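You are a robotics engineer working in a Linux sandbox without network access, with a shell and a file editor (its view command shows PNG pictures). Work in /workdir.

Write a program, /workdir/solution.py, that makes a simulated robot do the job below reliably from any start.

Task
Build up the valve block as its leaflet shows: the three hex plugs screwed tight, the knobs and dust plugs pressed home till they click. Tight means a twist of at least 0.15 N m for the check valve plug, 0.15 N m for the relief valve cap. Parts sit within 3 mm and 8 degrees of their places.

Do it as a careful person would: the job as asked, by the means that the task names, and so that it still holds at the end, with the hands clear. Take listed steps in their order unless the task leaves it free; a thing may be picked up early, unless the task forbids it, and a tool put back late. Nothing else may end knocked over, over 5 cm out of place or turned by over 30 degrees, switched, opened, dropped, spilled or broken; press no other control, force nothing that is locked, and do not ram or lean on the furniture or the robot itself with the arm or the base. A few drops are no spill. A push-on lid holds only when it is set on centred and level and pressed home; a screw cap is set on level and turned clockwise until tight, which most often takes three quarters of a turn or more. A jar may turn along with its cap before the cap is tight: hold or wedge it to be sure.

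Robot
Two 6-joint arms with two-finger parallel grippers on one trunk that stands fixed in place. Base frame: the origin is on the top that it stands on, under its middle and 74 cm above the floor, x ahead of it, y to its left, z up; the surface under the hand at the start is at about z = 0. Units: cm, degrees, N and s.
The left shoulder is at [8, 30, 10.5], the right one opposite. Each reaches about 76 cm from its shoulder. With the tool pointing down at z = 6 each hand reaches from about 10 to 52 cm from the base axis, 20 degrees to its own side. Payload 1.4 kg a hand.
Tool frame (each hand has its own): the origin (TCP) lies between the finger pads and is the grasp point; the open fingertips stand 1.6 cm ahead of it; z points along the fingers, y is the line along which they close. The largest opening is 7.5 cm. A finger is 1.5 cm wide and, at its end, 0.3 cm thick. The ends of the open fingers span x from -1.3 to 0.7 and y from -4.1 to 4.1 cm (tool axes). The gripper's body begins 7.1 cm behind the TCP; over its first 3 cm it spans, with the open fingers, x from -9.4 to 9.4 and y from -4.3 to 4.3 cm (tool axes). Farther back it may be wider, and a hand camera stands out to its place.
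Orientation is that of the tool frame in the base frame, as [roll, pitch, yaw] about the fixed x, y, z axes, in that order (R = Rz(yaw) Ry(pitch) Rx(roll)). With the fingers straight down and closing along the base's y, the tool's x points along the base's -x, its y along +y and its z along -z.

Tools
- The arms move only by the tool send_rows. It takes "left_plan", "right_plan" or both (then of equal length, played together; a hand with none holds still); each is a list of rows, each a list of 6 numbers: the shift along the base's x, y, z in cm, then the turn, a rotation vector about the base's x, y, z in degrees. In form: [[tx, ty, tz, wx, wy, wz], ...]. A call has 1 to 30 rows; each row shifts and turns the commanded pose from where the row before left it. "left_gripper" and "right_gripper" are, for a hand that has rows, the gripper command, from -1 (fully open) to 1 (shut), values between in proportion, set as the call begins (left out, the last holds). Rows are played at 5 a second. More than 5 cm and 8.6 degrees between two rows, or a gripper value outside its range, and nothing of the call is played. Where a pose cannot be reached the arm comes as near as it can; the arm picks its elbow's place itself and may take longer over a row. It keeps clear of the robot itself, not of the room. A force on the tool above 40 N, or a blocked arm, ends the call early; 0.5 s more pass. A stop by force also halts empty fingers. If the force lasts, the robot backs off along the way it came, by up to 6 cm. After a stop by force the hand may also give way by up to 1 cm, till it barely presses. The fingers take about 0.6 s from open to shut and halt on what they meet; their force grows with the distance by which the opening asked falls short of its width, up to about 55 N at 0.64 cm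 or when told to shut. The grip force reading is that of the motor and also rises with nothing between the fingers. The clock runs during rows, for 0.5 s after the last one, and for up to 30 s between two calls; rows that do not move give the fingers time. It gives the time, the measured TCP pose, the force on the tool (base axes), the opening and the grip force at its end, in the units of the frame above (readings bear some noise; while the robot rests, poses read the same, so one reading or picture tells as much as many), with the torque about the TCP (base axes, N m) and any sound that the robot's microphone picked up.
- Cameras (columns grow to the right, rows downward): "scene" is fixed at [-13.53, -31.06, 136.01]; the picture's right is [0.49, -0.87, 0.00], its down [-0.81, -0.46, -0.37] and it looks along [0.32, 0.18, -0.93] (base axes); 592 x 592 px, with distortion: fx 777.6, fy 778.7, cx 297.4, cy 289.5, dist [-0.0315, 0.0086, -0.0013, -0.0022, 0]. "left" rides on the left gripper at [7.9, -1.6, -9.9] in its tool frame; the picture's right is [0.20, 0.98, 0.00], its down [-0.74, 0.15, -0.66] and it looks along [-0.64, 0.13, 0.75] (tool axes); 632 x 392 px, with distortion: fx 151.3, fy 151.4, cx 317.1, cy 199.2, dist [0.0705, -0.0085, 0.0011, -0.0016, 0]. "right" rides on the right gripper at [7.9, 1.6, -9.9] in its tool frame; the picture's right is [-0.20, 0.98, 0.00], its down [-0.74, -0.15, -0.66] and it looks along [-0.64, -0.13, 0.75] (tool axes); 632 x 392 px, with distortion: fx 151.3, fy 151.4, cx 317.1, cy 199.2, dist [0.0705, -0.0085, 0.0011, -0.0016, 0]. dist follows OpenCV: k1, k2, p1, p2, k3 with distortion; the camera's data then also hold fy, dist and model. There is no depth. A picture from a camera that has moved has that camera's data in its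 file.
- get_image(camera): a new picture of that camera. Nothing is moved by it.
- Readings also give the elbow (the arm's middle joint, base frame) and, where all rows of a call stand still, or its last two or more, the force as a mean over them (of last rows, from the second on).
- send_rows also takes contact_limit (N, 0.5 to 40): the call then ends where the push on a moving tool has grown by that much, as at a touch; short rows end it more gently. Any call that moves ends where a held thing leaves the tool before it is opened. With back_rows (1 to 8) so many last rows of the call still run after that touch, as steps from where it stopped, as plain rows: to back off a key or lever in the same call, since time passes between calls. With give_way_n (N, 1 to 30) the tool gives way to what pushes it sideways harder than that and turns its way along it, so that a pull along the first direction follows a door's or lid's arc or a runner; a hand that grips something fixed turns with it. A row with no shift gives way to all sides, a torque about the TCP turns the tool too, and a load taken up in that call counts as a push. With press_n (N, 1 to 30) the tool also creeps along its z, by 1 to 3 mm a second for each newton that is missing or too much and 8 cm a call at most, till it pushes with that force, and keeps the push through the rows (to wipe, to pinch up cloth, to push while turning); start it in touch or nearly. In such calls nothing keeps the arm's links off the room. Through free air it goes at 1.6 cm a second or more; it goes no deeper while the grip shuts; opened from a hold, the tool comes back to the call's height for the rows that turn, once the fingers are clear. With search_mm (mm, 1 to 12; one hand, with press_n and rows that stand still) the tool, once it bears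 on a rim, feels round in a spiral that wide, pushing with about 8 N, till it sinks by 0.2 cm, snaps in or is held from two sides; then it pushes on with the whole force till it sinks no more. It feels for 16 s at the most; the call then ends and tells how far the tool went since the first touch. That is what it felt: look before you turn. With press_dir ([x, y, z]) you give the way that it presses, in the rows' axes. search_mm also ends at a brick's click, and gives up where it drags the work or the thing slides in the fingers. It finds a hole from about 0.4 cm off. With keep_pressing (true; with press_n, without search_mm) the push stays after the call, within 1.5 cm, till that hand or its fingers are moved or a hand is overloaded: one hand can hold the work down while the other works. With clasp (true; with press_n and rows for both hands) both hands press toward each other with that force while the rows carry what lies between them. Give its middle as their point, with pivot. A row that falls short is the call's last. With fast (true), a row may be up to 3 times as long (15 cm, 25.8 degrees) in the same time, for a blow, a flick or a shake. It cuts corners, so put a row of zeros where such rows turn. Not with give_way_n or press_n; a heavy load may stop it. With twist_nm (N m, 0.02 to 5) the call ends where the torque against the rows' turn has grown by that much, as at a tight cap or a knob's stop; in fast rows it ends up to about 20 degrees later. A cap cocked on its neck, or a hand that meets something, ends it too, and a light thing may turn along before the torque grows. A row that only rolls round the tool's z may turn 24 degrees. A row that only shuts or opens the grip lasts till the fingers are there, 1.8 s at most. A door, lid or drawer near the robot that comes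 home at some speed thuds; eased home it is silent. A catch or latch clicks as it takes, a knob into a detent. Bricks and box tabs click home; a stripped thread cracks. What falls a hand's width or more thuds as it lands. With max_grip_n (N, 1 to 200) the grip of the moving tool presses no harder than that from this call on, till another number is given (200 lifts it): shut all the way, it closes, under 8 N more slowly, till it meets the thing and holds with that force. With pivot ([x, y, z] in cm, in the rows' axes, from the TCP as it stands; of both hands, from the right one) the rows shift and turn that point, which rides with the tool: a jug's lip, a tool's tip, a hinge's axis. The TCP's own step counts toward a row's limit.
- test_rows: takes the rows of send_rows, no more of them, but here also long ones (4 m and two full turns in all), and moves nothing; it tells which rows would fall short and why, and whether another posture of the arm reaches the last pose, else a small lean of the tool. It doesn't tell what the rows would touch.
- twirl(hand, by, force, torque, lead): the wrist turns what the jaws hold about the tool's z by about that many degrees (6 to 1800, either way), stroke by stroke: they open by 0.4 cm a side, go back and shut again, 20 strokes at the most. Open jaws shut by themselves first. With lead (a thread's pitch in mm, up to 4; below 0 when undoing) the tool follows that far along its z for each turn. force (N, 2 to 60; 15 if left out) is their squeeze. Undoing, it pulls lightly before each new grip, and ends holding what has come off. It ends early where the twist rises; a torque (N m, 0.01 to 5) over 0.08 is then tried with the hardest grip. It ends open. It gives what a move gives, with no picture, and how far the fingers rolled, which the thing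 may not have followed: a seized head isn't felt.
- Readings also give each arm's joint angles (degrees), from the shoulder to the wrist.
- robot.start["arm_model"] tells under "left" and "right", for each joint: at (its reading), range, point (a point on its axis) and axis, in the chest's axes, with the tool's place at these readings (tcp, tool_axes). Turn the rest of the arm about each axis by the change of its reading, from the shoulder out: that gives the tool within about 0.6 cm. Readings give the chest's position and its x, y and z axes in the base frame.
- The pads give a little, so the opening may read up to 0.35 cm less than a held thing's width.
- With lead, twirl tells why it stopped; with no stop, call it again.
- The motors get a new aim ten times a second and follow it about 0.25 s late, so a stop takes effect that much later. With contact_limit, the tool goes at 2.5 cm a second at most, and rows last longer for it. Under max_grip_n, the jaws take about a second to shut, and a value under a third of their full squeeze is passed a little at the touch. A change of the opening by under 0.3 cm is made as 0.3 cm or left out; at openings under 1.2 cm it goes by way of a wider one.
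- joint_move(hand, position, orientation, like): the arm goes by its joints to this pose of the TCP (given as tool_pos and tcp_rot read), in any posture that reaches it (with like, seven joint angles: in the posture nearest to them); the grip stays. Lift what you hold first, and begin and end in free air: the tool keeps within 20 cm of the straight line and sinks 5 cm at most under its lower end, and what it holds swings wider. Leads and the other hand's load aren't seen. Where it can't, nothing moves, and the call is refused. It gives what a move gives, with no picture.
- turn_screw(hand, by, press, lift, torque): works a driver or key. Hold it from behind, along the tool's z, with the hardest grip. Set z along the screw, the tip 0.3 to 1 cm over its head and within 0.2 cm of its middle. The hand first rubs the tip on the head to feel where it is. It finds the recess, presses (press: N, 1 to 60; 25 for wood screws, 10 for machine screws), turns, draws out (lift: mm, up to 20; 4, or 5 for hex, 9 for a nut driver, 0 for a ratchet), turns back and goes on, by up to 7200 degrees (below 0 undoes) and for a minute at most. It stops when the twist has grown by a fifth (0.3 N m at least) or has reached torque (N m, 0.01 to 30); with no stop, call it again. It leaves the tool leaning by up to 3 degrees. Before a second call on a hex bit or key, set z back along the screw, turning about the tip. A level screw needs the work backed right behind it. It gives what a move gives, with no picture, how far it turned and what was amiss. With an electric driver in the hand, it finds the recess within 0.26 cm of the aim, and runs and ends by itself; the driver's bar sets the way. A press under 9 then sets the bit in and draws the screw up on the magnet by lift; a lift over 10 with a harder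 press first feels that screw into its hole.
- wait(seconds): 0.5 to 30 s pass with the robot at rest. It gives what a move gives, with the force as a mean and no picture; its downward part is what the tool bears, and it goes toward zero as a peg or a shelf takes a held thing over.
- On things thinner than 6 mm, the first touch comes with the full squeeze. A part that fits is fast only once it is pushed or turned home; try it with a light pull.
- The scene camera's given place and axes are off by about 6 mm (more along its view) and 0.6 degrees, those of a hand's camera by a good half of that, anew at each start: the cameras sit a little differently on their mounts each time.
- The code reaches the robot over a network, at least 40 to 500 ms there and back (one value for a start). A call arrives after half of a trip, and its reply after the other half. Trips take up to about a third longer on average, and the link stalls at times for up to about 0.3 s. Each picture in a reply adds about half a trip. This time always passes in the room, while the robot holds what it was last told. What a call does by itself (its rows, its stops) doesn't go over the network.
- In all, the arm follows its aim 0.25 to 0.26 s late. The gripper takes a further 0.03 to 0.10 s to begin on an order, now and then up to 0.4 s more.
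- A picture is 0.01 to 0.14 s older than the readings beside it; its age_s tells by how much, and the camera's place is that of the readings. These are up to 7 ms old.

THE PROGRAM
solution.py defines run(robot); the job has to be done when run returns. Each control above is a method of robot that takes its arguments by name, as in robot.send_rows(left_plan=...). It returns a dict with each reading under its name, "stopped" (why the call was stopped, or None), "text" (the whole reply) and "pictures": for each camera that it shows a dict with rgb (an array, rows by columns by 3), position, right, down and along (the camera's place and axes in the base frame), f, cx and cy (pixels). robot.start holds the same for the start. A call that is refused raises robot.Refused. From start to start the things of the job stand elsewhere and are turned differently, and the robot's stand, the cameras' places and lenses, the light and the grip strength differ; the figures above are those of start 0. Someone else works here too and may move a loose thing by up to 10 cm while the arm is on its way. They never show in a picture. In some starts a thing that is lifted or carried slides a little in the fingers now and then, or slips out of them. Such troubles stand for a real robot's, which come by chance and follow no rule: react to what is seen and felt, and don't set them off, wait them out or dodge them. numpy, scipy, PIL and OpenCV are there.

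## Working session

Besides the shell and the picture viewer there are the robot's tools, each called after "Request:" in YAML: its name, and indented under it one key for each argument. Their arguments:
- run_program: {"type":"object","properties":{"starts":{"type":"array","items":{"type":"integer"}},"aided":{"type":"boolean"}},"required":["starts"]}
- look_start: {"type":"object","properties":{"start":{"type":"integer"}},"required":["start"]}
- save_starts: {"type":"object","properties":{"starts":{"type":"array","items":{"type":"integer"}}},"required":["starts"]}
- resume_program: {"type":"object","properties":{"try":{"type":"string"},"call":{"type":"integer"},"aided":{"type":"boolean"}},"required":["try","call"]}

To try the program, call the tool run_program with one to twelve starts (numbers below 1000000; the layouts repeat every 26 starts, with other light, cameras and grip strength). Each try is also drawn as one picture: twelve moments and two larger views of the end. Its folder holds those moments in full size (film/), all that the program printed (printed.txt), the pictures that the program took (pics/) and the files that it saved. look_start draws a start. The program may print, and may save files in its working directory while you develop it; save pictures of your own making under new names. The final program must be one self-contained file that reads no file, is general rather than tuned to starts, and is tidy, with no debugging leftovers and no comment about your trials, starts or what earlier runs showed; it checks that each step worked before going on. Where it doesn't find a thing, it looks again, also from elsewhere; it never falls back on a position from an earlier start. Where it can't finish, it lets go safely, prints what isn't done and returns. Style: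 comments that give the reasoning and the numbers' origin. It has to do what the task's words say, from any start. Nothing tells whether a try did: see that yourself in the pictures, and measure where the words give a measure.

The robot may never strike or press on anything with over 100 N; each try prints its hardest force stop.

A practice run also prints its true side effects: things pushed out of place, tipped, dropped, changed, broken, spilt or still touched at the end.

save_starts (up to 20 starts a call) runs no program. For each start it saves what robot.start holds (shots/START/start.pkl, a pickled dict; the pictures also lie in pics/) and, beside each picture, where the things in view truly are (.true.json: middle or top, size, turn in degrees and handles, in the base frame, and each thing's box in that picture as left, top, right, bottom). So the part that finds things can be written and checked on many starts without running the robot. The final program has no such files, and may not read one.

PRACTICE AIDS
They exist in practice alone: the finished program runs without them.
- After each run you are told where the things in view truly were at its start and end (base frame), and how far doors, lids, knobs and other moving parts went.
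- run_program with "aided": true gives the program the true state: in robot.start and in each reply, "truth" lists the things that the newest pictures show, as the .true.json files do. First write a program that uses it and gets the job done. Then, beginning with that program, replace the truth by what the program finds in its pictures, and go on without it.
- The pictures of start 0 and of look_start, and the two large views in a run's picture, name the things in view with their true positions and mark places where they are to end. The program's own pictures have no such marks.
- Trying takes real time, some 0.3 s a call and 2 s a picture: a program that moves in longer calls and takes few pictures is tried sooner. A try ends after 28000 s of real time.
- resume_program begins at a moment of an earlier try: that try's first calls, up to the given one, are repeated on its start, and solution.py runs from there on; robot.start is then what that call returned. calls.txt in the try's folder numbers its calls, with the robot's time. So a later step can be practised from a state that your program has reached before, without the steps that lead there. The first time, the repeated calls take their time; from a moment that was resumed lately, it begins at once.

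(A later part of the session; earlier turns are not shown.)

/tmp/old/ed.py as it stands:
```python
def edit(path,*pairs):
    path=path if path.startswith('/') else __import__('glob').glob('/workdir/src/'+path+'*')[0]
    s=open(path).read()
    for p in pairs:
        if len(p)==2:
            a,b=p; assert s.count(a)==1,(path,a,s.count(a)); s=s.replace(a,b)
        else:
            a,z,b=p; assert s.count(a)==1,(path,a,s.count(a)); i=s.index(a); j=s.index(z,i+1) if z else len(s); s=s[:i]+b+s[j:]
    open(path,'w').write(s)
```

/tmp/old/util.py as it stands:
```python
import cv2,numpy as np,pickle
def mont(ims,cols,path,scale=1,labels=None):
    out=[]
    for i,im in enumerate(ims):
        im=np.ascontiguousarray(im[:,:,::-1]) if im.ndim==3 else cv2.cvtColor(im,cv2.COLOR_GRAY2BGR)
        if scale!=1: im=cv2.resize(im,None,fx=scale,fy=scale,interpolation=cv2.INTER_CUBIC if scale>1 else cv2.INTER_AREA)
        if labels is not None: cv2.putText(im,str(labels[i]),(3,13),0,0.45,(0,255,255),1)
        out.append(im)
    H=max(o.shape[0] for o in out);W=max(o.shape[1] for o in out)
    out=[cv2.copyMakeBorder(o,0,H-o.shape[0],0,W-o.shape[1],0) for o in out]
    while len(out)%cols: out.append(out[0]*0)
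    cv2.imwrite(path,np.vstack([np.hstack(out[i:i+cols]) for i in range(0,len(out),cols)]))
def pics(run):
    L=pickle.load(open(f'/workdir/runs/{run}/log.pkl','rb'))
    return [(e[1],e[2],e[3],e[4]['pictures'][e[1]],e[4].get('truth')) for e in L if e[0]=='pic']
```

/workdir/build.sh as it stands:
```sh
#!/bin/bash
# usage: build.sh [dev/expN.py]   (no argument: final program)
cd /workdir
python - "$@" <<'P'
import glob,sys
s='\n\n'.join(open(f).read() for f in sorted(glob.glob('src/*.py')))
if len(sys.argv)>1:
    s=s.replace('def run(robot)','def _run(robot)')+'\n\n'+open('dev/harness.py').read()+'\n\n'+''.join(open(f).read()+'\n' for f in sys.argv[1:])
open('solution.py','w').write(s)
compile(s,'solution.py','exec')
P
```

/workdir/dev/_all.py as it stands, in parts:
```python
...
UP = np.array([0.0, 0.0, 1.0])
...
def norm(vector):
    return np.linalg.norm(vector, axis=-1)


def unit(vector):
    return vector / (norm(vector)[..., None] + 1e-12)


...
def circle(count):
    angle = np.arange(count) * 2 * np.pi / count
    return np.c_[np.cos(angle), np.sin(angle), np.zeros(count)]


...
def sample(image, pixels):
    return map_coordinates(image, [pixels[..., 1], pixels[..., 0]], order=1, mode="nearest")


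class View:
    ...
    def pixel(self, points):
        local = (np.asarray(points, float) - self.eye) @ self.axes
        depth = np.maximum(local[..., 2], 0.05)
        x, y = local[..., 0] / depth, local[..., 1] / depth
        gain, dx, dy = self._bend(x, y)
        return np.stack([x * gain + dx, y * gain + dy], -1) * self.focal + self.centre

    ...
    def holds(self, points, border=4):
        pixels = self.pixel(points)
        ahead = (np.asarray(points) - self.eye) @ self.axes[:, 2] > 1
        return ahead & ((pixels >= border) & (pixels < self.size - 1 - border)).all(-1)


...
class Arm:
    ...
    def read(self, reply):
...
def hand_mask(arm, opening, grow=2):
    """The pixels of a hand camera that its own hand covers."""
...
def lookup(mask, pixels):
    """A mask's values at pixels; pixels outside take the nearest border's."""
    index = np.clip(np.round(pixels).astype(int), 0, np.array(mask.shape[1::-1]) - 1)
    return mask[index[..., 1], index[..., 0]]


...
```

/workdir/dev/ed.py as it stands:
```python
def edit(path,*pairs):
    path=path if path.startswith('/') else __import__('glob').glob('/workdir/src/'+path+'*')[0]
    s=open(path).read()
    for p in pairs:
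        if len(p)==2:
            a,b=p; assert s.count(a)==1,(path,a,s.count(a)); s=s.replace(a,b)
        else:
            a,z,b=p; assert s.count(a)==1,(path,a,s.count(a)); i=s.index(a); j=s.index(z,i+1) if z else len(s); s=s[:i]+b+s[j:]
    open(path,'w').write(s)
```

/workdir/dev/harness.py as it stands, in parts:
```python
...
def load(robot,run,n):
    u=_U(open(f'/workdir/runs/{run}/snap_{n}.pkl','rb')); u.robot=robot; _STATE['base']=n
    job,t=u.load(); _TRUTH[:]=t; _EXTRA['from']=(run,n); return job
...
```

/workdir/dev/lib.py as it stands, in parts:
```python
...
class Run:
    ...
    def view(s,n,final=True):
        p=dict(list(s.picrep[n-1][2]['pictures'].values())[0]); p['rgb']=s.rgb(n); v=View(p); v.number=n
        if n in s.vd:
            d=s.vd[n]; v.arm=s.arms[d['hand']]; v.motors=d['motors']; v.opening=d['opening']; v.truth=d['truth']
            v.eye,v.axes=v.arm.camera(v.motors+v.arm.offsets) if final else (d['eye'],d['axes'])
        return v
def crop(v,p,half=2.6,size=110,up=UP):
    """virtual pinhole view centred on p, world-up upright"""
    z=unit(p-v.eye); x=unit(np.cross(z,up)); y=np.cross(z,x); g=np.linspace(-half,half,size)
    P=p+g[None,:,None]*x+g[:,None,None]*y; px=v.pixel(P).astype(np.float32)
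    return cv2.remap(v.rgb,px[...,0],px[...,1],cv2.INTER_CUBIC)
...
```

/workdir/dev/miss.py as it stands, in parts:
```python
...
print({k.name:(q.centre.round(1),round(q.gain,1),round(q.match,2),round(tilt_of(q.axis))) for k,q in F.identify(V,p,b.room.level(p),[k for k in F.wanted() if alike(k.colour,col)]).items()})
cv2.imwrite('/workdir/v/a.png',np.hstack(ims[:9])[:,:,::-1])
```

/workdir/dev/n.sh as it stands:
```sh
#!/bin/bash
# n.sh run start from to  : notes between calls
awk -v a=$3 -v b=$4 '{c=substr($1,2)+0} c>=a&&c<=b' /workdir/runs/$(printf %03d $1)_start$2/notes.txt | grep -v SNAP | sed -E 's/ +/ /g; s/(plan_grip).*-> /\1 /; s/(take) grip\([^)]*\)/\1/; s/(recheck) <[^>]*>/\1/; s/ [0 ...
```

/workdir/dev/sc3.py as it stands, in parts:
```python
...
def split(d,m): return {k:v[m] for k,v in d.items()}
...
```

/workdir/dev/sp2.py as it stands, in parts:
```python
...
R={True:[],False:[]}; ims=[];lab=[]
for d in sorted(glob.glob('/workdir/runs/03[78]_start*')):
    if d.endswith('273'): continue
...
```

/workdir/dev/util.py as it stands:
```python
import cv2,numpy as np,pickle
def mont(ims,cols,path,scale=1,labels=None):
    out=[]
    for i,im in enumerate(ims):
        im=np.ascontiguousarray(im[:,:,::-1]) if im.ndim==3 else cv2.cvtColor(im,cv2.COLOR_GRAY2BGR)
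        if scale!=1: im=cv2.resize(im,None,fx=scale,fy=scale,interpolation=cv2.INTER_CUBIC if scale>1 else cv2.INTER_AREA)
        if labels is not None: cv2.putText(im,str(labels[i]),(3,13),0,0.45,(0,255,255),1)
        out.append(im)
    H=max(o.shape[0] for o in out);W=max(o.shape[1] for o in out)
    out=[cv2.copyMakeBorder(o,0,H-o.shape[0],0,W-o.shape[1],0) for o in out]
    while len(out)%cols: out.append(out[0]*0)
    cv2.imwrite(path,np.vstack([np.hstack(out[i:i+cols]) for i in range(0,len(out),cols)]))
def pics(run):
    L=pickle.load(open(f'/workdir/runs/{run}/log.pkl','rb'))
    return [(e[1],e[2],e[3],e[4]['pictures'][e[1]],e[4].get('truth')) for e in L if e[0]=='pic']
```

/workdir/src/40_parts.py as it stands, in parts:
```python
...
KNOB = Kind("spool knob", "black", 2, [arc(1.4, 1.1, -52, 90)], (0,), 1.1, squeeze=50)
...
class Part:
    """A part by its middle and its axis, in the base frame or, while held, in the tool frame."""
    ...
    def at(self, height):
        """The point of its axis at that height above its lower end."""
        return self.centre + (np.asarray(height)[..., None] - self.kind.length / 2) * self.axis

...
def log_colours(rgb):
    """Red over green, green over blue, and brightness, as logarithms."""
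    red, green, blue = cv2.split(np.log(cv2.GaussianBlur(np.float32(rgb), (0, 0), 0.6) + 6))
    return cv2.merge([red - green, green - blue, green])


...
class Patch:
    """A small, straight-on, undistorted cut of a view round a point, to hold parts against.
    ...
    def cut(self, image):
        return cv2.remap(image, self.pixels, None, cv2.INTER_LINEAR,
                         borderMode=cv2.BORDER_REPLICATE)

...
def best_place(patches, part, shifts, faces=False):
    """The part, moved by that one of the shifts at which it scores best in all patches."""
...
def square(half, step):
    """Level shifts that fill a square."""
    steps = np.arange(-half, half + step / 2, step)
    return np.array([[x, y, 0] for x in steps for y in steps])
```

```bash
cd /workdir/dev; export OMP_NUM_THREADS=1; cat > h41.py <<'E'
from lib import *
ims=[]
for rn,ns,p in [((41,320),[44,19,21,20,45],[45.1,16.2,1.3]),((41,314),[46,47,48,49,50,51,52,53],[35.1,31.9,1.3]),((41,320),[96,97,98,99,100,101],[49.5,-44.5,1.4])]:
    r=Run(rn)
    row=[]
    for n in ns:
        v=r.view(n); im=crop(v,np.array(p),2.4,130).astype(np.float32); im=np.clip(255*(im/255)**0.55,0,255).astype(np.uint8)
        cv2.putText(im,f'{n} r{norm(v.eye-p):.0f}',(2,12),0,0.4,(255,255,0)); row.append(im)
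    row+= [np.zeros_like(row[0])]*(8-len(row)); ims.append(np.hstack(row))
    print([t for t in r.vd[ns[0]]['truth'] if 'knob' in t['name']][:2])
cv2.imwrite('/workdir/v/a.png',np.vstack(ims)[:,:,::-1])
E
python h41.py; grep -n "^KNOB" -A6 ../src/40_parts*; sed -n 496,580p ../src/70_handle.py
```

```text
[{'name': 'spool knob', 'centre': [45.1, 16.2, 1.3], 'size': [2.8, 2.8, 2.5], 'yaw': 83.0, 'tilt': 0, 'foot_top_z': [0.0, 2.5]}]
[{'name': 'spool knob', 'centre': [35.1, 31.9, 1.3], 'size': [2.8, 2.8, 2.5], 'yaw': -13.0, 'tilt': 0, 'foot_top_z': [0.0, 2.5]}]
[{'name': 'spool knob', 'centre': [28.7, -6.9, 10.7], 'size': [2.8, 2.8, 2.5], 'yaw': 33.0, 'tilt': 0, 'foot_top_z': [9.4, 11.9]}, {'name': 'spool knob', 'centre': [49.5, -44.5, 1.4], 'size': [2.8, 2.8, 2.5], 'yaw': -127.0, 'tilt': 95, 'foot_top_z': [-0.7, 3.4]}]
84:KNOB = Kind("spool knob", "black", 2, [arc(1.4, 1.1, -52, 90)], (0,), 1.1, squeeze=50)
85-DUST_PLUGS = {
86-    colour: Kind(f"{colour} dust plug", colour, 1, stack((1.0, 0.72), (1.2, 1.2), (2.3, 0.84)),
87-                 (0, 64, 108, 180), 1.8, 1.45, squeeze=40)
88-    for colour in PORTS}
89-KINDS = [BALL, POPPET, CHECK_SPRING, RELIEF_SPRING, CHECK_RING, RELIEF_RING, CHECK_PLUG, RELIEF_CAP,
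90-         RETURN_SPRING, SPOOL, KNOB, *DUST_PLUGS.values()]
    def fetch(self, seat):
        """Gives the arm that holds the seat's part, upright and within reach of the seat."""
        kind, examined, spot = seat.kind, np.full(3, np.inf), None
        missing = min(self.finder.missing(kind), self.finder.loose[kind] - 1)
        for _ in range(24):
            if self.finder.missing(kind) > missing:
                self.search(kind, spot)
                missing = self.finder.missing(kind)
            parts = [part for part in self.room.parts if part.kind is kind]
            if not parts:
                break
            # Of a pair, the left one goes to the left seat.
            part = min(parts, key=lambda part: norm(part.centre - spot) if spot is not None else (
                self.finder.blanks_at(part), -part.centre[1] * seat.bore[1]))
            spot = part.centre
            try:
                grip = self.plan_grip(part, seat)
            except Trouble:
                if norm(spot - examined) < 1.5:
                    self.finder.blanks.append(spot)
                    raise
                self.examine(part)
                examined = spot
                continue
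            self.travel(grip.arm, grip.joints[1], grip.opening)
            view, fresh = self.confirm(part, grip.arm)
            if fresh is None or fresh.kind is not kind:
                continue
            spot = fresh.centre
            if fresh.doubtful and norm(spot - examined) > 1.5:
                self.examine(fresh, [view])
                examined = spot
            elif (norm(spot - part.centre) < 1.2 and abs(fresh.axis @ part.axis) > 0.9
                  and abs(fresh.axis[2] - part.axis[2]) < 0.2):
                try:
                    grip = self.plan_grip(fresh, seat, grip)
                except Trouble:
                    continue
                if np.abs(grip.joints[1] - grip.arm.joints).max() > (1 if grip.askew else 4):
                    self.travel(grip.arm, grip.joints[1], grip.opening, rest=1)
                self.failures.append(grip)
                self.take(grip, fresh, view)
                self.failures.pop()
                if grip.direct:
                    return grip.arm
                spot, examined = self.set_down(grip.arm, seat).centre, np.full(3, np.inf)
        raise Trouble(f"no {kind.name} could be taken")
```

View /workdir/v/a.png

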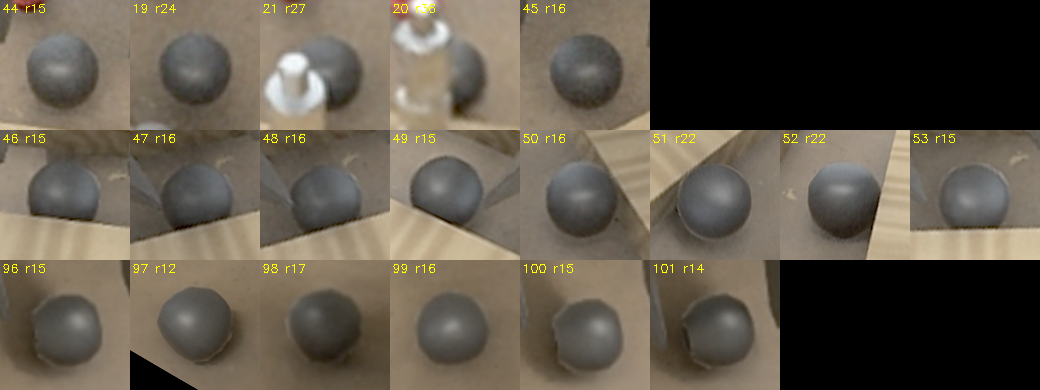

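```bash
cd /workdir/dev; grep -l "knobs.pkl" *.py; ls -t *.py | head -30; python - <<'E'
import pickle
d=pickle.load(open('knobs.pkl','rb')) if 0 else None
E
for f in $(grep -l "find_hole" *.py | grep -v "_all\|final_\|job.py"); do echo "== $f"; wc -l $f; done
```

```text
kn3.py
kn4.py
kn5.py
_all.py
h41.py
g41.py
inject.py
harness.py
e44.py
ob2.py
e43.py
e42.py
ft1.py
comb1.py
lk.py
ortho.py
st.py
job.py
g40.py
lean3.py
e41.py
lean2.py
e40.py
lean1.py
sp2.py
sp1.py
k8.py
k7.py
fr.py
final_039.py
t11.py
t10.py
spoolfit.py
== e13.py
84 e13.py
== t6.py
15 t6.py
```

```bash
cd /workdir; grep -n "class Patch" -A150 src/40_parts.py | cut -d- -f2- | head -190; grep -n "def patches" -A25 src/55_find.py | cut -d- -f2-
```

```text
231:class Patch:
    """A small, straight-on, undistorted cut of a view round a point, to hold parts against.

    A part scores by its colour inside its silhouette and by edges along its outlines. The block
    is grey itself, so against it a knob has to be darker, and round steel unlike its even top.
    """

    SLACK = 11  # cells by which a part is shifted about
    BAND = 0.5  # a cm of outline counts as much as this many square cm of colour

    def __init__(self, view, centre, half, step, level=0.0):
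        self.view, self.step = view, step
        self.on_block, self.on_foot = level > TOP - 0.5, 0.6 < level < 1.0
        self.over_top = 0.0  # where the block's top is in the background
        self.range = norm(centre - view.eye)
        self.ray = (centre - view.eye) / self.range
        self.plane = across(self.ray)
        self.half = int(half / step) + self.SLACK
        grid = np.arange(-self.half, self.half + 1) * step
        self.points = centre + np.stack(np.meshgrid(grid, grid), -1) @ self.plane
        self.pixels = view.pixel(self.points).astype(np.float32)
        self.known = view.holds(self.points, 1).astype(np.float32)
        self.evidence = {}

    def cut(self, image):
        return cv2.remap(image, self.pixels, None, cv2.INTER_LINEAR,
                         borderMode=cv2.BORDER_REPLICATE)

    def project(self, points):
        way = points - self.view.eye
        scale = self.range / self.step / (way @ self.ray)
        return (way @ self.plane.T) * scale[..., None] + self.half

    def canvas(self):
        """A blank sheet three times as fine as the patch."""
        return np.zeros(3 * np.array(self.known.shape), np.uint8)

    def corners(self, points):
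        """Points on a canvas, as OpenCV takes them."""
        return np.round((self.project(points) * 3 + 1) * 16).astype(np.int32)

    def paint(self, canvas, points, shade):
        hull = cv2.convexHull(self.corners(points).reshape(-1, 2))
        return cv2.fillConvexPoly(canvas, hull, shade, cv2.LINE_8, 4)

    def shrunk(self, canvas):
        return cv2.resize(canvas, self.known.shape, interpolation=cv2.INTER_AREA) / np.float32(100)

    def drawing(self, part):
        """A part with its sides at 1 and the end faces that show at 2."""
        kind, canvas = part.kind, self.canvas()
        order = 1 if part.axis @ self.ray < 0 else -1
        for piece in kind.pieces[::order]:
            points = part.points(piece)[::order]
            self.paint(canvas, points, 100)
            if len(piece) < 5:  # the other pieces are rounded
                self.paint(canvas, points[-1], 200)
        if len(kind.hole):
            points = part.points(kind.hole)[::order]
            self.paint(canvas, points[-1], 100)
            canvas *= np.maximum.reduce([self.paint(np.ones_like(canvas), ring, 0)
                                         for ring in points])
        return self.shrunk(canvas)

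    def gleam(self, part):
        """Where polished steel looks grey as it mirrors the room above, and not the brown bench."""
        canvas = self.canvas()
        for piece in part.kind.pieces[::1 if part.axis @ self.ray < 0 else -1]:
            points = part.points(np.vstack([piece[0] * [1, 0], piece, piece[-1] * [1, 0]]))
            beside = np.roll(points, -1, 1)
            facets = np.vstack(np.stack([points[:-1], beside[:-1], beside[1:], points[1:]], 2))
            normals = unit(np.cross(facets[:, 2] - facets[:, 0], facets[:, 3] - facets[:, 1]))
            facing = normals @ self.ray
            lit = (facing < 0) & ((self.ray - 2 * facing[:, None] * normals) @ self.view.up > 0.1)
            self.paint(canvas, points, 0)
            for facet in self.corners(facets[lit]):
                cv2.fillConvexPoly(canvas, facet, 100, cv2.LINE_8, 4)
        return self.shrunk(canvas)

    def hide(self, part):
        self.known *= 1 - grown(np.minimum(self.drawing(part), 1), 5)

    def clues(self, kind):
        """What each cell adds if it is inside the part, or on an outline that runs either way."""
        if "edges" not in self.evidence:
            along, slant, size = slopes(log_colours(self.cut(self.view.rgb)))
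            scale = grown(size, 5) + (0.35 * self.step) ** 2
            sure = 1 - grown(1 - self.known, 3)
            self.evidence["edges"] = [along / scale * sure, slant / scale * sure, -0.15 * sure]
        if kind not in self.evidence:
            share = self.cut(colour_map(self.view, kind.colour))
            light = log_colours(self.cut(self.view.rgb))[..., 2]
            if self.on_block and kind is KNOB:
                share *= ramp(np.percentile(light, 90) - light, 0.2, 0.5)
            share = (share - kind.faint) * self.known
            if self.on_block and kind in (BALL, SPOOL):
                top = self.known * self.over_top
                unlike = np.abs(light - np.median(light[top >= top.max()]))
                share = (ramp(grown(unlike, 3), 0.07, 0.2) - 0.5) * top
            self.evidence[kind] = cv2.merge([share] + self.evidence["edges"]) * self.step ** 2
        return self.evidence[kind]

    def evenness(self):
        """What each cell adds if it is on a flat end face, which is lit alike all over."""
        if "even" not in self.evidence:
            size = slopes(log_colours(self.cut(self.view.rgb))[..., 2])[2]
            self.evidence["even"] = (0.7 - 2 * size / (size + (0.5 * self.step) ** 2)) * (
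                1 - grown(1 - self.known, 3)) * self.step ** 2
        return self.evidence["even"]

    def scores(self, part, faces):
        """The part's score at each shift by whole cells, and the most that it could score.

        Its faces tell its poses apart, but not it from the bare bench, so they count on demand.
        """
        kind = part.kind
        coloured = drawing = self.drawing(part)
        if kind.colour == "steel" and not (self.on_block and kind in (BALL, SPOOL)):
            # The corners of the block's feet gleam like a ball.
            coloured = self.gleam(part) * (not (self.on_block or self.on_foot and kind is BALL))
        along, slant, size = slopes(cv2.GaussianBlur(drawing, (0, 0), 0.5))
        weight = self.BAND / self.step * np.minimum(np.sqrt(size), 0.4) / (size + 1e-6)
        shape = cv2.merge([np.minimum(coloured, 1), along * weight, slant * weight, size * weight])
        inner = slice(self.SLACK, -self.SLACK)
        most = (shape * self.known[..., None]).sum((0, 1)) @ [1 - kind.faint, 0, 0, 0.5]
        scores = cv2.matchTemplate(self.clues(kind), shape[inner, inner], cv2.TM_CCORR)
        if faces:
            face = np.float32((drawing > 1.9) & (grown(size, 3) < 0.003))
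            scores += cv2.matchTemplate(self.evenness(), face[inner, inner], cv2.TM_CCORR)
        return scores, most * self.step ** 2


def best_place(patches, part, shifts, faces=False):
    """The part, moved by that one of the shifts at which it scores best in all patches."""
    total, most = np.zeros(len(shifts)), 1e-3
    for patch in patches:
        scores, full = patch.scores(part, faces)
        if len(patches) > 1:  # views from far apart agree only to about 0.2 cm
            scores = (scores + 2 * grown(scores, 5)) / 3
        moves = patch.project(part.centre + shifts) - patch.project(part.centre) + patch.SLACK
        total += map_coordinates(scores, moves.T[::-1], order=3, mode="nearest")
        most += full
    found = Part(part.kind, part.centre + shifts[total.argmax()], part.axis)
    found.views = [patch.view for patch in patches]
    found.gain, found.match = total.max() / len(patches), total.max() / most
    return found


def square(half, step):
    """Level shifts that fill a square."""
    steps = np.arange(-half, half + step / 2, step)
152:    def patches(self, views, centre, level, colour, half, most=3, skip=None):
        """Cuts of the views that show a place best, with what cannot be told there blanked."""
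        grey = colour in GREYS and level < TOP - 0.5
        probes = centre + np.vstack([np.zeros(3), 0.7 * circle(6)])
        worth = []
        for view in views:
            way = centre - view.eye
            if norm(way) < 40 and view.holds(centre, 3):
                clear = 1 - self.room.unclear(view, probes, level, grey).mean()
                if clear > 0.5:
                    worth.append((clear / norm(way), view))
        patches = []
        for _, view in sorted(worth, key=lambda pair: -pair[0])[:most]:
            patch = Patch(view, centre, half, 0.12, level)
            if patch.on_block:
                behind = view.ground(patch.pixels, TOP - 0.3)
                patch.over_top = np.float32(box_distance(behind, *self.room.body()[0]) < -0.25)
            coarse = self.room.unclear(view, patch.points[::2, ::2], level, grey)
            patch.known *= 1 - cv2.resize(coarse.astype(np.float32), patch.known.shape)
            for part in self.room.parts + self.room.tall():
                way = part.centre - view.eye
                near = norm(np.cross(unit(way), patch.ray)) * patch.range < half + part.kind.length
                if part is not skip and near and (alike(part.kind.colour, colour)
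                                                  or norm(way) < patch.range):
                    patch.hide(part)
            patches.append(patch)
```

```bash
cd /workdir/dev; cat kn3.py; echo ------; cat kn4.py; echo ------; cat kn5.py; ls -la knobs.pkl; cat k8.py | head -40
```

```text
from lib import *
import glob
out=[]
for d in sorted(glob.glob('/workdir/runs/03[1-6]_start*')):
    name=d.split('/')[-1]
    try: r=Run(name)
    except Exception as e: continue
    if not hasattr(r,'block'): continue
    for n,e in r.vd.items():
        if 'parts' not in e: continue
        for kn,c,ax,per in e['parts']:
            if kn!='spool knob' or e.get('load') and e['load'][0]=='spool knob': continue
            if not e.get('seat') or e['seat'][0]!='spool knob': continue
            if norm(e['eye']-c)>27: continue
            v=r.view(n,False)
            if not v.holds(c,12): continue
            v.hidden=hand_mask(v.arm,v.opening)
            if lookup(v.hidden,v.pixel(c[None]))[0]: continue
            T=[t for t in (e['truth'] or []) if t['name']=='spool knob' and norm(np.array(t['centre'])-c)<1.8]
            k=Part(KNOB,c,ax); p=Patch(v,k.centre,2.0,0.12); p.known*=1-p.cut(np.float32(v.hidden>0))
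            f=best_place([p],k,square(0.8,0.1))
            if f.match<0.25: continue
            out.append(dict(run=name,n=n,tilt=T[0]['tilt'] if T else None,middle=f.at(KNOB.waist),eye=v.eye,rgb=p.cut(v.rgb),ray=p.ray,plane=p.plane,range=p.range,half=p.half,black=p.cut(colour_map(v,'black')),axis=ax))
pickle.dump(out,open('knobs.pkl','wb')); print(len(out))
from collections import Counter
print(Counter(o['tilt'] for o in out))
------
from lib import *
D=pickle.load(open('knobs.pkl','rb'))
def proj(o,P):
    way=P-o['eye']; sc=o['range']/0.12/(way@o['ray']); return (way@o['plane'].T)*sc[...,None]+o['half']
def det(o,lo,hi,R=0.68,k=3):
    aside=square(1.0,0.04)[:,:2]; aside=aside[(norm(aside)<hi)&(norm(aside)>=lo)]
    light=log_colours(o['rgb'])[...,2]
    ways=aside@o['plane']-np.sqrt(1-norm(aside)**2)[:,None]*o['ray']
    first=unit(np.cross(ways,o['plane'][0])); spokes=circle(8)[:,:2]@np.stack([first,np.cross(ways,first)],1)
    hole,flat=(sample(light,proj(o,o['middle']+KNOB.waist*ways[:,None]+r*spokes)) for r in (0.2,R))
    depth=np.sort(flat,1)[:,:k].mean(1)-hole.mean(1); i=depth.argmax()
    return depth[i],ways[i],np.degrees(np.arcsin(norm(aside[i])))
if __name__=='__main__':
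    rows=[]
    for o in D:
        a=det(o,0,0.92); b=det(o,0.92,0.99); o['a'],o['b']=a,b
    U=[o for o in D if o['tilt']==0]
    for key in 'ab': print(key,np.percentile([o[key][0] for o in U],[50,90,99,100]))
    S=sorted([o for o in D if o['a'][0]<0.48],key=lambda o:-o['b'][0])[:24]+sorted([o for o in D if o['a'][0]<0.6],key=lambda o:-o['a'][0])[:16]
    ims=[];lab=[]
    for j,o in enumerate(S):
        key='b' if j<24 else 'a'
        c=o['rgb'].astype(float); c=np.clip(255*(c/255)**0.6*1.3,0,255).astype(np.uint8); h=o['half']; c=cv2.resize(c[h-16:h+17,h-16:h+17],(132,132),interpolation=cv2.INTER_CUBIC)
        p=(proj(o,o['middle']+1.1*o[key][1])-h+16.5)*4; cv2.circle(c,tuple(int(x) for x in p),2,(255,0,0),-1)
        ims.append(c); lab.append(f"{o['run'][1:3]}/{o['run'][9:]}/{o['n']} t{o['tilt'] if o['tilt'] is not None else '?'}"); cv2.putText(c,f"{o[key][0]:.2f} {o[key][2]:.0f} z{o[key][1][2]:.1f}",(2,128),0,0.42,(0,0,255))
    mont(ims,8,'../v/a.png',1,lab)
------
from lib import *
import sys
D=pickle.load(open('knobs.pkl','rb'))
def proj(o,P):
    way=P-o['eye']; sc=o['range']/0.12/(way@o['ray']); return (way@o['plane'].T)*sc[...,None]+o['half']
def det(o,hi=1.0,rh=0.22,end=0.68,marg=0.3,k=2,lim=1.1,kh=8):
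    A=square(hi,0.04)[:,:2]+1e-6; A=A[norm(A)<hi]
    light=log_colours(o['rgb'])[...,2]
    out=unit(A); side=out@[[0,1],[-1,0]]; cs=np.sqrt(1-norm(A)**2)[:,None,None]
    c=circle(8); mid=1.1*A[:,None]
    hole=mid+rh*(c[:,:1]*side[:,None]+c[:,1:2]*cs*out[:,None])
    ring=mid+(end*c[:5,:1]*side[:,None]-c[:5,1:2]*((end-marg)*cs+marg)*out[:,None])
    ring*=np.minimum(1,lim/norm(ring))[...,None]
    h,f=(sample(light,proj(o,o['middle']+x@o['plane'])) for x in (hole,ring))
    depth=np.sort(f,1)[:,:k].mean(1)-np.sort(h,1)[:,:kh].mean(1); i=depth.argmax()
    return depth[i],A[i]@o['plane']-cs[i,0,0]*o['ray'],np.degrees(np.arcsin(norm(A[i])))
def sheet(S,key='a',cols=10,z=104):
    ims=[];lab=[]
    for o in S:
        c=o['rgb'].astype(float); c=np.clip(255*(c/255)**0.6*1.3,0,255).astype(np.uint8); h=o['half']; c=cv2.resize(c[h-16:h+17,h-16:h+17],(z,z),interpolation=cv2.INTER_CUBIC)
        p=(proj(o,o['middle']+1.1*o[key][1])-h+16.5)*z/33; cv2.circle(c,tuple(int(x) for x in p),1,(255,0,0),-1)
        ims.append(c); lab.append(f"{o['i']} t{o['tilt'] if o['tilt'] is not None else '?'}"); cv2.putText(c,f"{o[key][0]:.2f} {o[key][2]:.0f} {o[key][1][2]:.1f}",(2,z-4),0,0.4,(0,0,255))
    mont(ims,cols,'../v/a.png',1,lab)
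for i,o in enumerate(D): o['i']=i
if __name__=='__main__':
    for o in D: o['a']=det(o,0.985)
    U=[o for o in D if o['tilt']==0]
    print(np.percentile([o['a'][0] for o in U],[50,90,99,100]))
    S=sorted(D,key=lambda o:-o['a'][0]); a=int(sys.argv[1]); sheet(S[a:a+90])
-rw-r--r-- 1 agent agent 13618934 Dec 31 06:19 knobs.pkl
from lib import *
import _all
exec(open('k7.py').read().split('ims=[]')[0])
def newclues(p,lo,hi):
    p.on_block=False; p.evidence={}; p.clues(KNOB)
    light=log_colours(p.cut(p.view.rgb))[...,2]
    col=p.cut(colour_map(p.view,'black'))*ramp(np.percentile(light,90)-light,lo,hi)
    p.evidence[KNOB]=cv2.merge([np.float32((col-KNOB.faint)*p.known)]+p.evidence['edges'])*p.step**2
R=[];ims=[];lab=[]
for rn in [(36,212),(38,31),(37,282),(37,265),(37,268),(38,288)]:
    r=Run(rn); seen=set()
    for call,c,P in cases(rn,6):
        for n in P:
            if n in seen: continue
            seen.add(n); v=r.view(n,False); v.hidden=hand_mask(v.arm,v.opening); res=[]
            port=min(r.block.point(list(PORTS.values())),key=lambda q:norm(q-c)); c0=port+UP*1.0
            for cc in (c0,r.block.point([0,0,1.2])*0+port+[-2.6,-np.sign(port[1]-r.block.origin[1])*0.0,1.2]):
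              for mode in (None,(.2,.5),(.4,.8)):
                p=Patch(v,cc,2.2,0.12); p.known*=1-p.cut(np.float32(v.hidden))
                if mode: newclues(p,*mode)
                f=best_place([p],Part(KNOB,cc),square(1.0,.07)); res+=[f.match,norm((f.centre-cc)[:2])]
                if cc is c0 and mode==(.2,.5) and len(R)%3==0: ims+=list(show(p,f,100))[:2]; lab+=[f'{n} {f.match:.2f}','']
            R.append(res)
R=np.array(R); print(len(R)); print('mean',R.mean(0)); print('min',R.min(0)); print('p10',np.percentile(R,10,axis=0)); print('max',R.max(0))
mont(ims,8,'../v/a.png',1,lab)
```

```bash
cd /workdir/dev; export OMP_NUM_THREADS=1; cat > kn6.py <<'E'
from lib import *
import glob
D=pickle.load(open('knobs.pkl','rb'))
new=[]
if os.path.exists('knobs2.pkl'): new=pickle.load(open('knobs2.pkl','rb'))
else:
  for d in sorted(glob.glob('/workdir/runs/03[78]_start*')+glob.glob('/workdir/runs/041_start*')):
    name=d.split('/')[-1]
    try: r=Run(name)
    except Exception as e: continue
    if not hasattr(r,'block'): continue
    for n,e in r.vd.items():
        for t in (e['truth'] or []):
            if t['name']!='spool knob' or t['centre'][2]>9: continue
            c=np.array(t['centre'])
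            if e.get('load') and e['load'][0]=='spool knob': continue
            if norm(e['eye']-c)>28: continue
            v=r.view(n,True) if not e.get('seat') else r.view(n,False)
            if not v.holds(c,12): continue
            v.hidden=hand_mask(v.arm,v.opening)
            if lookup(v.hidden,v.pixel(c[None]))[0]: continue
            if not hasattr(v.arm,'tint'): continue
            k=Part(KNOB,c); p=Patch(v,k.centre,2.0,0.12); p.known*=1-p.cut(np.float32(v.hidden>0))
            f=best_place([p],k,square(0.8,0.1))
            if f.match<0.25: continue
            new.append(dict(run=name,n=n,tilt=t['tilt'],middle=f.at(KNOB.waist),eye=v.eye,rgb=p.cut(v.rgb),ray=p.ray,plane=p.plane,range=p.range,half=p.half))
  pickle.dump(new,open('knobs2.pkl','wb'))
D=D+new
def proj(o,P):
    way=P-o['eye']; sc=o['range']/0.12/(way@o['ray']); return (way@o['plane'].T)*sc[...,None]+o['half']
aside = square(1.0, 0.04)[:, :2]
aside = aside[(norm(aside) < 0.985) & (norm(aside) > 0.01), None]
facing = np.sqrt(1 - norm(aside) ** 2)[..., None]
beside, inward = circle(8)[:, :1] * unit(aside) @ [[0, 1], [-1, 0]], circle(8)[:, 1:2]
hole = KNOB.waist * aside + 0.22 * (beside - inward * facing * unit(aside))
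ball = (KNOB.waist * aside + 0.68 * beside - inward * (0.3 + 0.38 * facing) * unit(aside))
ball = (ball * np.minimum(1, KNOB.waist / norm(ball))[..., None])[:, :5]
def det(o,cap=None,pc=50):
    light=log_colours(o['rgb'])[...,2]
    inner,outer=(sample(light,proj(o,o['middle']+s@o['plane'])) for s in (hole,ball))
    if cap is not None: outer=np.minimum(outer,np.percentile(inner,pc)+cap)
    depth=np.sort(outer,1)[:,:2].mean(1)-inner.mean(1); i=depth.argmax()
    return depth[i],(facing*o['ray']-aside@o['plane'])[i,0]
if __name__=='__main__':
    from collections import Counter
    print(len(D),Counter((o['tilt'] if o['tilt'] is None else int(round(o['tilt']/30)*30)) for o in D))
    for cap,pc in [(None,50),(0.3,50),(0.15,50),(0,50),(0.3,30),(0.15,30),(0,30)]:
        R=[det(o,cap,pc) for o in D]
        for th in (0.42,0.36,0.3):
            fp=sum(o['tilt']==0 and r[0]>th for o,r in zip(D,R))
            T=[(o,r) for o,r in zip(D,R) if o['tilt'] and o['tilt']>20 and r[0]>th]
            good=sum(abs(np.degrees(np.arccos(np.clip(r[1][2],-1,1)))-o['tilt'])<25 for o,r in T)
            print(cap,pc,th,'false',fp,'hits',len(T),'good',good)
E
timeout 550 python kn6.py
```

```text
1696 Counter({0: 945, None: 299, 60: 134, 90: 102, 180: 92, 30: 69, 120: 43, 150: 12})
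None 50 0.42 false 14 hits 86 good 85
None 50 0.36 false 21 hits 96 good 93
None 50 0.3 false 35 hits 108 good 98
0.3 50 0.42 false 13 hits 83 good 82
0.3 50 0.36 false 20 hits 95 good 92
0.3 50 0.3 false 35 hits 107 good 97
0.15 50 0.42 false 12 hits 79 good 78
0.15 50 0.36 false 20 hits 93 good 90
0.15 50 0.3 false 35 hits 105 good 95
0 50 0.42 false 10 hits 74 good 73
0 50 0.36 false 20 hits 80 good 77
0 50 0.3 false 35 hits 98 good 88
0.3 30 0.42 false 11 hits 81 good 80
0.3 30 0.36 false 20 hits 91 good 88
0.3 30 0.3 false 35 hits 105 good 95
0.15 30 0.42 false 7 hits 74 good 73
0.15 30 0.36 false 20 hits 79 good 76
0.15 30 0.3 false 35 hits 101 good 91
0 30 0.42 false 4 hits 68 good 67
0 30 0.36 false 17 hits 77 good 74
0 30 0.3 false 34 hits 90 good 79
```

```bash
cd /workdir/dev; export OMP_NUM_THREADS=1; cat > kn7.py <<'E'
from kn6 import *
S=[]
for o in D:
    light=log_colours(o['rgb'])[...,2]
    S.append([sample(light,proj(o,o['middle']+s@o['plane'])).astype(np.float32) for s in (hole,ball)])
def det2(j,thr,which):
    inner,outer=S[j]; o=D[j]
    depth=np.sort(outer,1)[:,:2].mean(1)-inner.mean(1)
    bad=outer[:,which].max(1)>np.median(inner)+thr
    depth[bad]=-1; i=depth.argmax()
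    return depth[i],(facing*o['ray']-aside@o['plane'])[i,0]
for thr,which in [(9,[0]),(1.0,[0,4]),(0.7,[0,4]),(0.5,[0,4]),(0.4,[0,4]),(1.0,[0,1,2,3,4]),(0.7,[0,1,2,3,4])]:
    R=[det2(j,thr,which) for j in range(len(D))]
    for th in (0.42,0.36):
        fp=sum(o['tilt']==0 and r[0]>th for o,r in zip(D,R))
        T=[(o,r) for o,r in zip(D,R) if o['tilt'] and o['tilt']>20 and r[0]>th]
        good=sum(abs(np.degrees(np.arccos(np.clip(r[1][2],-1,1)))-o['tilt'])<25 for o,r in T)
        print(thr,which,th,'false',fp,'hits',len(T),'good',good)
R=[det2(j,9,[0]) for j in range(len(D))]
F=sorted([j for j,o in enumerate(D) if o['tilt']==0],key=lambda j:-R[j][0])[:24]
ims=[];lab=[];z=120
for j in F:
    o=D[j]; c=o['rgb'].astype(float); c=np.clip(255*(c/255)**0.6*1.2,0,255).astype(np.uint8); h=o['half']; c=cv2.resize(c[h-16:h+17,h-16:h+17],(z,z),interpolation=cv2.INTER_CUBIC)
    p=(proj(o,o['middle']+1.1*R[j][1])-h+16.5)*z/33; cv2.circle(c,tuple(int(x) for x in p),1,(255,0,0),-1)
    ims.append(c); lab.append(f"{o['run'][1:3]}/{o['run'][9:]}/{o['n']}"); cv2.putText(c,f"{R[j][0]:.2f} {det2(j,0.5,[0,4])[0]:.2f} r{o['range']:.0f}",(2,z-4),0,0.4,(0,0,255))
mont(ims,8,'../v/a.png',1,lab)
E
timeout 550 python kn7.py
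```

```text
9 [0] 0.42 false 14 hits 86 good 85
9 [0] 0.36 false 21 hits 96 good 93
1.0 [0, 4] 0.42 false 13 hits 86 good 85
1.0 [0, 4] 0.36 false 21 hits 96 good 93
0.7 [0, 4] 0.42 false 10 hits 86 good 85
0.7 [0, 4] 0.36 false 18 hits 96 good 93
0.5 [0, 4] 0.42 false 8 hits 85 good 84
0.5 [0, 4] 0.36 false 16 hits 95 good 92
0.4 [0, 4] 0.42 false 7 hits 83 good 82
0.4 [0, 4] 0.36 false 15 hits 93 good 90
1.0 [0, 1, 2, 3, 4] 0.42 false 13 hits 86 good 85
1.0 [0, 1, 2, 3, 4] 0.36 false 20 hits 96 good 93
0.7 [0, 1, 2, 3, 4] 0.42 false 6 hits 86 good 85
0.7 [0, 1, 2, 3, 4] 0.36 false 15 hits 96 good 93
```

View /workdir/v/a.png

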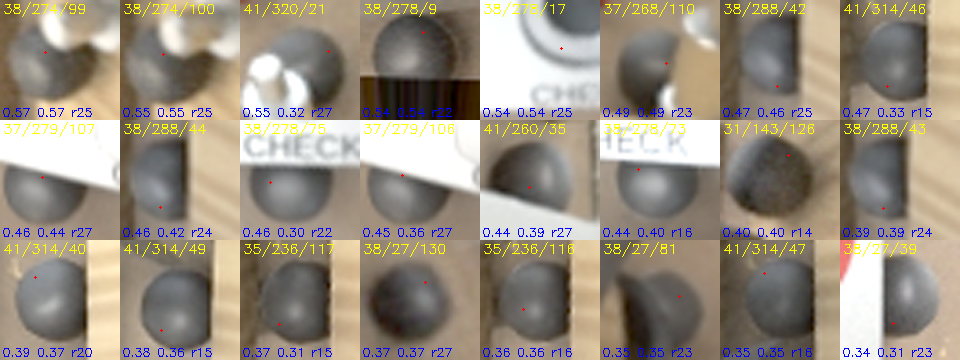

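```bash
cd /workdir/dev; export OMP_NUM_THREADS=1; cat > kn8.py <<'E'
exec(open('kn7.py').read().split("for thr,which in")[0])
base=[det2(j,9,[0]) for j in range(len(D))]
def report(tag,R):
    th=0.42
    fp=[j for j,(o,r) in enumerate(zip(D,R)) if o['tilt']==0 and r[0]>th]
    T=[(o,r) for o,r in zip(D,R) if o['tilt'] and o['tilt']>20 and r[0]>th]
    good=sum(abs(np.degrees(np.arccos(np.clip(r[1][2],-1,1)))-o['tilt'])<25 for o,r in T)
    print(tag,'false',len(fp),'hits',len(T),'good',good,[f"{D[j]['run'][9:]}/{D[j]['n']}" for j in fp][:7])
for thr in (0.6,0.5): report(f'cand {thr}',[det2(j,thr,[0,1,2,3,4]) for j in range(len(D))])
for thr in (0.6,0.8,1.0):
  for share in (0.03,0.06,0.1):
    R=[(-1,UP) if np.mean(S[j][0]>np.median(S[j][0])+thr)>share else base[j] for j in range(len(D))]
    report(f'view {thr} {share}',R)
E
timeout 550 python kn8.py
```

```text
cand 0.6 false 5 hits 85 good 84 ['268/110', '278/9', '278/17', '288/42', '288/44']
cand 0.5 false 5 hits 83 good 82 ['268/110', '278/9', '278/17', '288/42', '288/44']
view 0.6 0.03 false 1 hits 65 good 64 ['278/17']
view 0.6 0.06 false 2 hits 72 good 71 ['278/17', '314/46']
view 0.6 0.1 false 5 hits 81 good 80 ['268/110', '278/9', '278/17', '288/44', '314/46']
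view 0.8 0.03 false 3 hits 77 good 76 ['278/9', '278/17', '314/46']
view 0.8 0.06 false 6 hits 83 good 82 ['268/110', '278/9', '278/17', '288/42', '288/44', '314/46']
view 0.8 0.1 false 7 hits 86 good 85 ['268/110', '274/99', '278/9', '278/17', '288/42', '288/44', '314/46']
view 1.0 0.03 false 8 hits 85 good 84 ['268/110', '279/106', '278/9', '278/17', '278/75', '288/42', '288/44']
view 1.0 0.06 false 10 hits 86 good 85 ['268/110', '279/106', '274/99', '274/100', '278/9', '278/17', '278/75']
view 1.0 0.1 false 11 hits 86 good 85 ['268/110', '279/106', '274/99', '274/100', '278/9', '278/17', '278/75']
```

```bash
cd /workdir/dev; export OMP_NUM_THREADS=1; python - <<'E'
from ed import edit
edit('55',("""            depth = np.sort(outer, 1)[:, :2].mean(1) - inner.mean(1)
""","""            depth = np.sort(outer, 1)[:, :2].mean(1) - inner.mean(1)
            depth[outer.max(1) > np.median(inner) + 0.6] = 0  # something bright is in front
"""))
E
cd ..; ./build.sh; python dev/lint.py; wc solution.py; python -m pyflakes solution.py 2>&1 | head; grep -n -i "debug\|trial\|start [0-9]\|TODO\|truth\|open(" solution.py | head; cd dev; W=150 ./n.sh 41 260 225 240; free -m
```

```text
unused []
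attr? grip._replace 2392
attr? grip.askew 2560
attr? grip._replace 2371
attr? grip.cost 2378
attr? grip.cost 2392
attr? grip.cost 2425
attr? grip.cost 2374
attr? grip._replace 2426
attr? grip.cost 2434
attr? grip.cost 2371
attr? grip.askew 2753
long []
  3147  19360 158209 solution.py
python3.13: No module named pyflakes
793:            def misfit(trial):
794:                off = ((start.moved(trial, start.eye).pixel(points) - found) * normal).sum(1)
797:                             0.5 * trial / scale]
856:                key=lambda trial: contrast(np.array(trial, float)))
862:        def misfit(trial):
863:            off = [((arm.in_tool(view, trial).pixel(outline.points) - found) * normal).sum(1)
866:            return np.concatenate(off + [0.5 * trial / scale])
886:    def adopt(trial):
887:        for arm, errors in zip(arms, trial[3:].reshape(-1, 9)):
891:    def misfit(trial):
[227 p63] height -1.07 [28.81 3.26 5.43] [2.3, 3.9, 0.3] 
[228 p63] height -1.92 [28.82 3.25 4.58] [1.8, 3.3, 0.8] 
[229 p63] height -3.01 [28.8 3.24 3.49] [2.5, 3.0, 1.1] 
[229 p63] lower right [valve spool +3.3] -> None | 
[234 p63] stands right [valve spool +3.3] -> False | 
[234 p63] !! fit Trouble the valve spool is not in its seat
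[234 p63] RECOVER
[236 p63] SEARCH valve spool [28.78 3.08 14.49]
[238 p64] look_at <valve spool [26.05 -6.19 7.5 ] t0 g0.0 m0.00> -> pic64 | 
               total        used        free      shared  buff/cache   available
Mem:            3984         434        2759          13        1057        3550
Swap:              0           0           0
```

```bash
cd /workdir; cp solution.py dev/final_042.py; python -c "import ast;ast.parse(open('solution.py').read())"; md5sum solution.py
```

```text
832e20aa5195cb270f56c50f8f7719f3  solution.py
```

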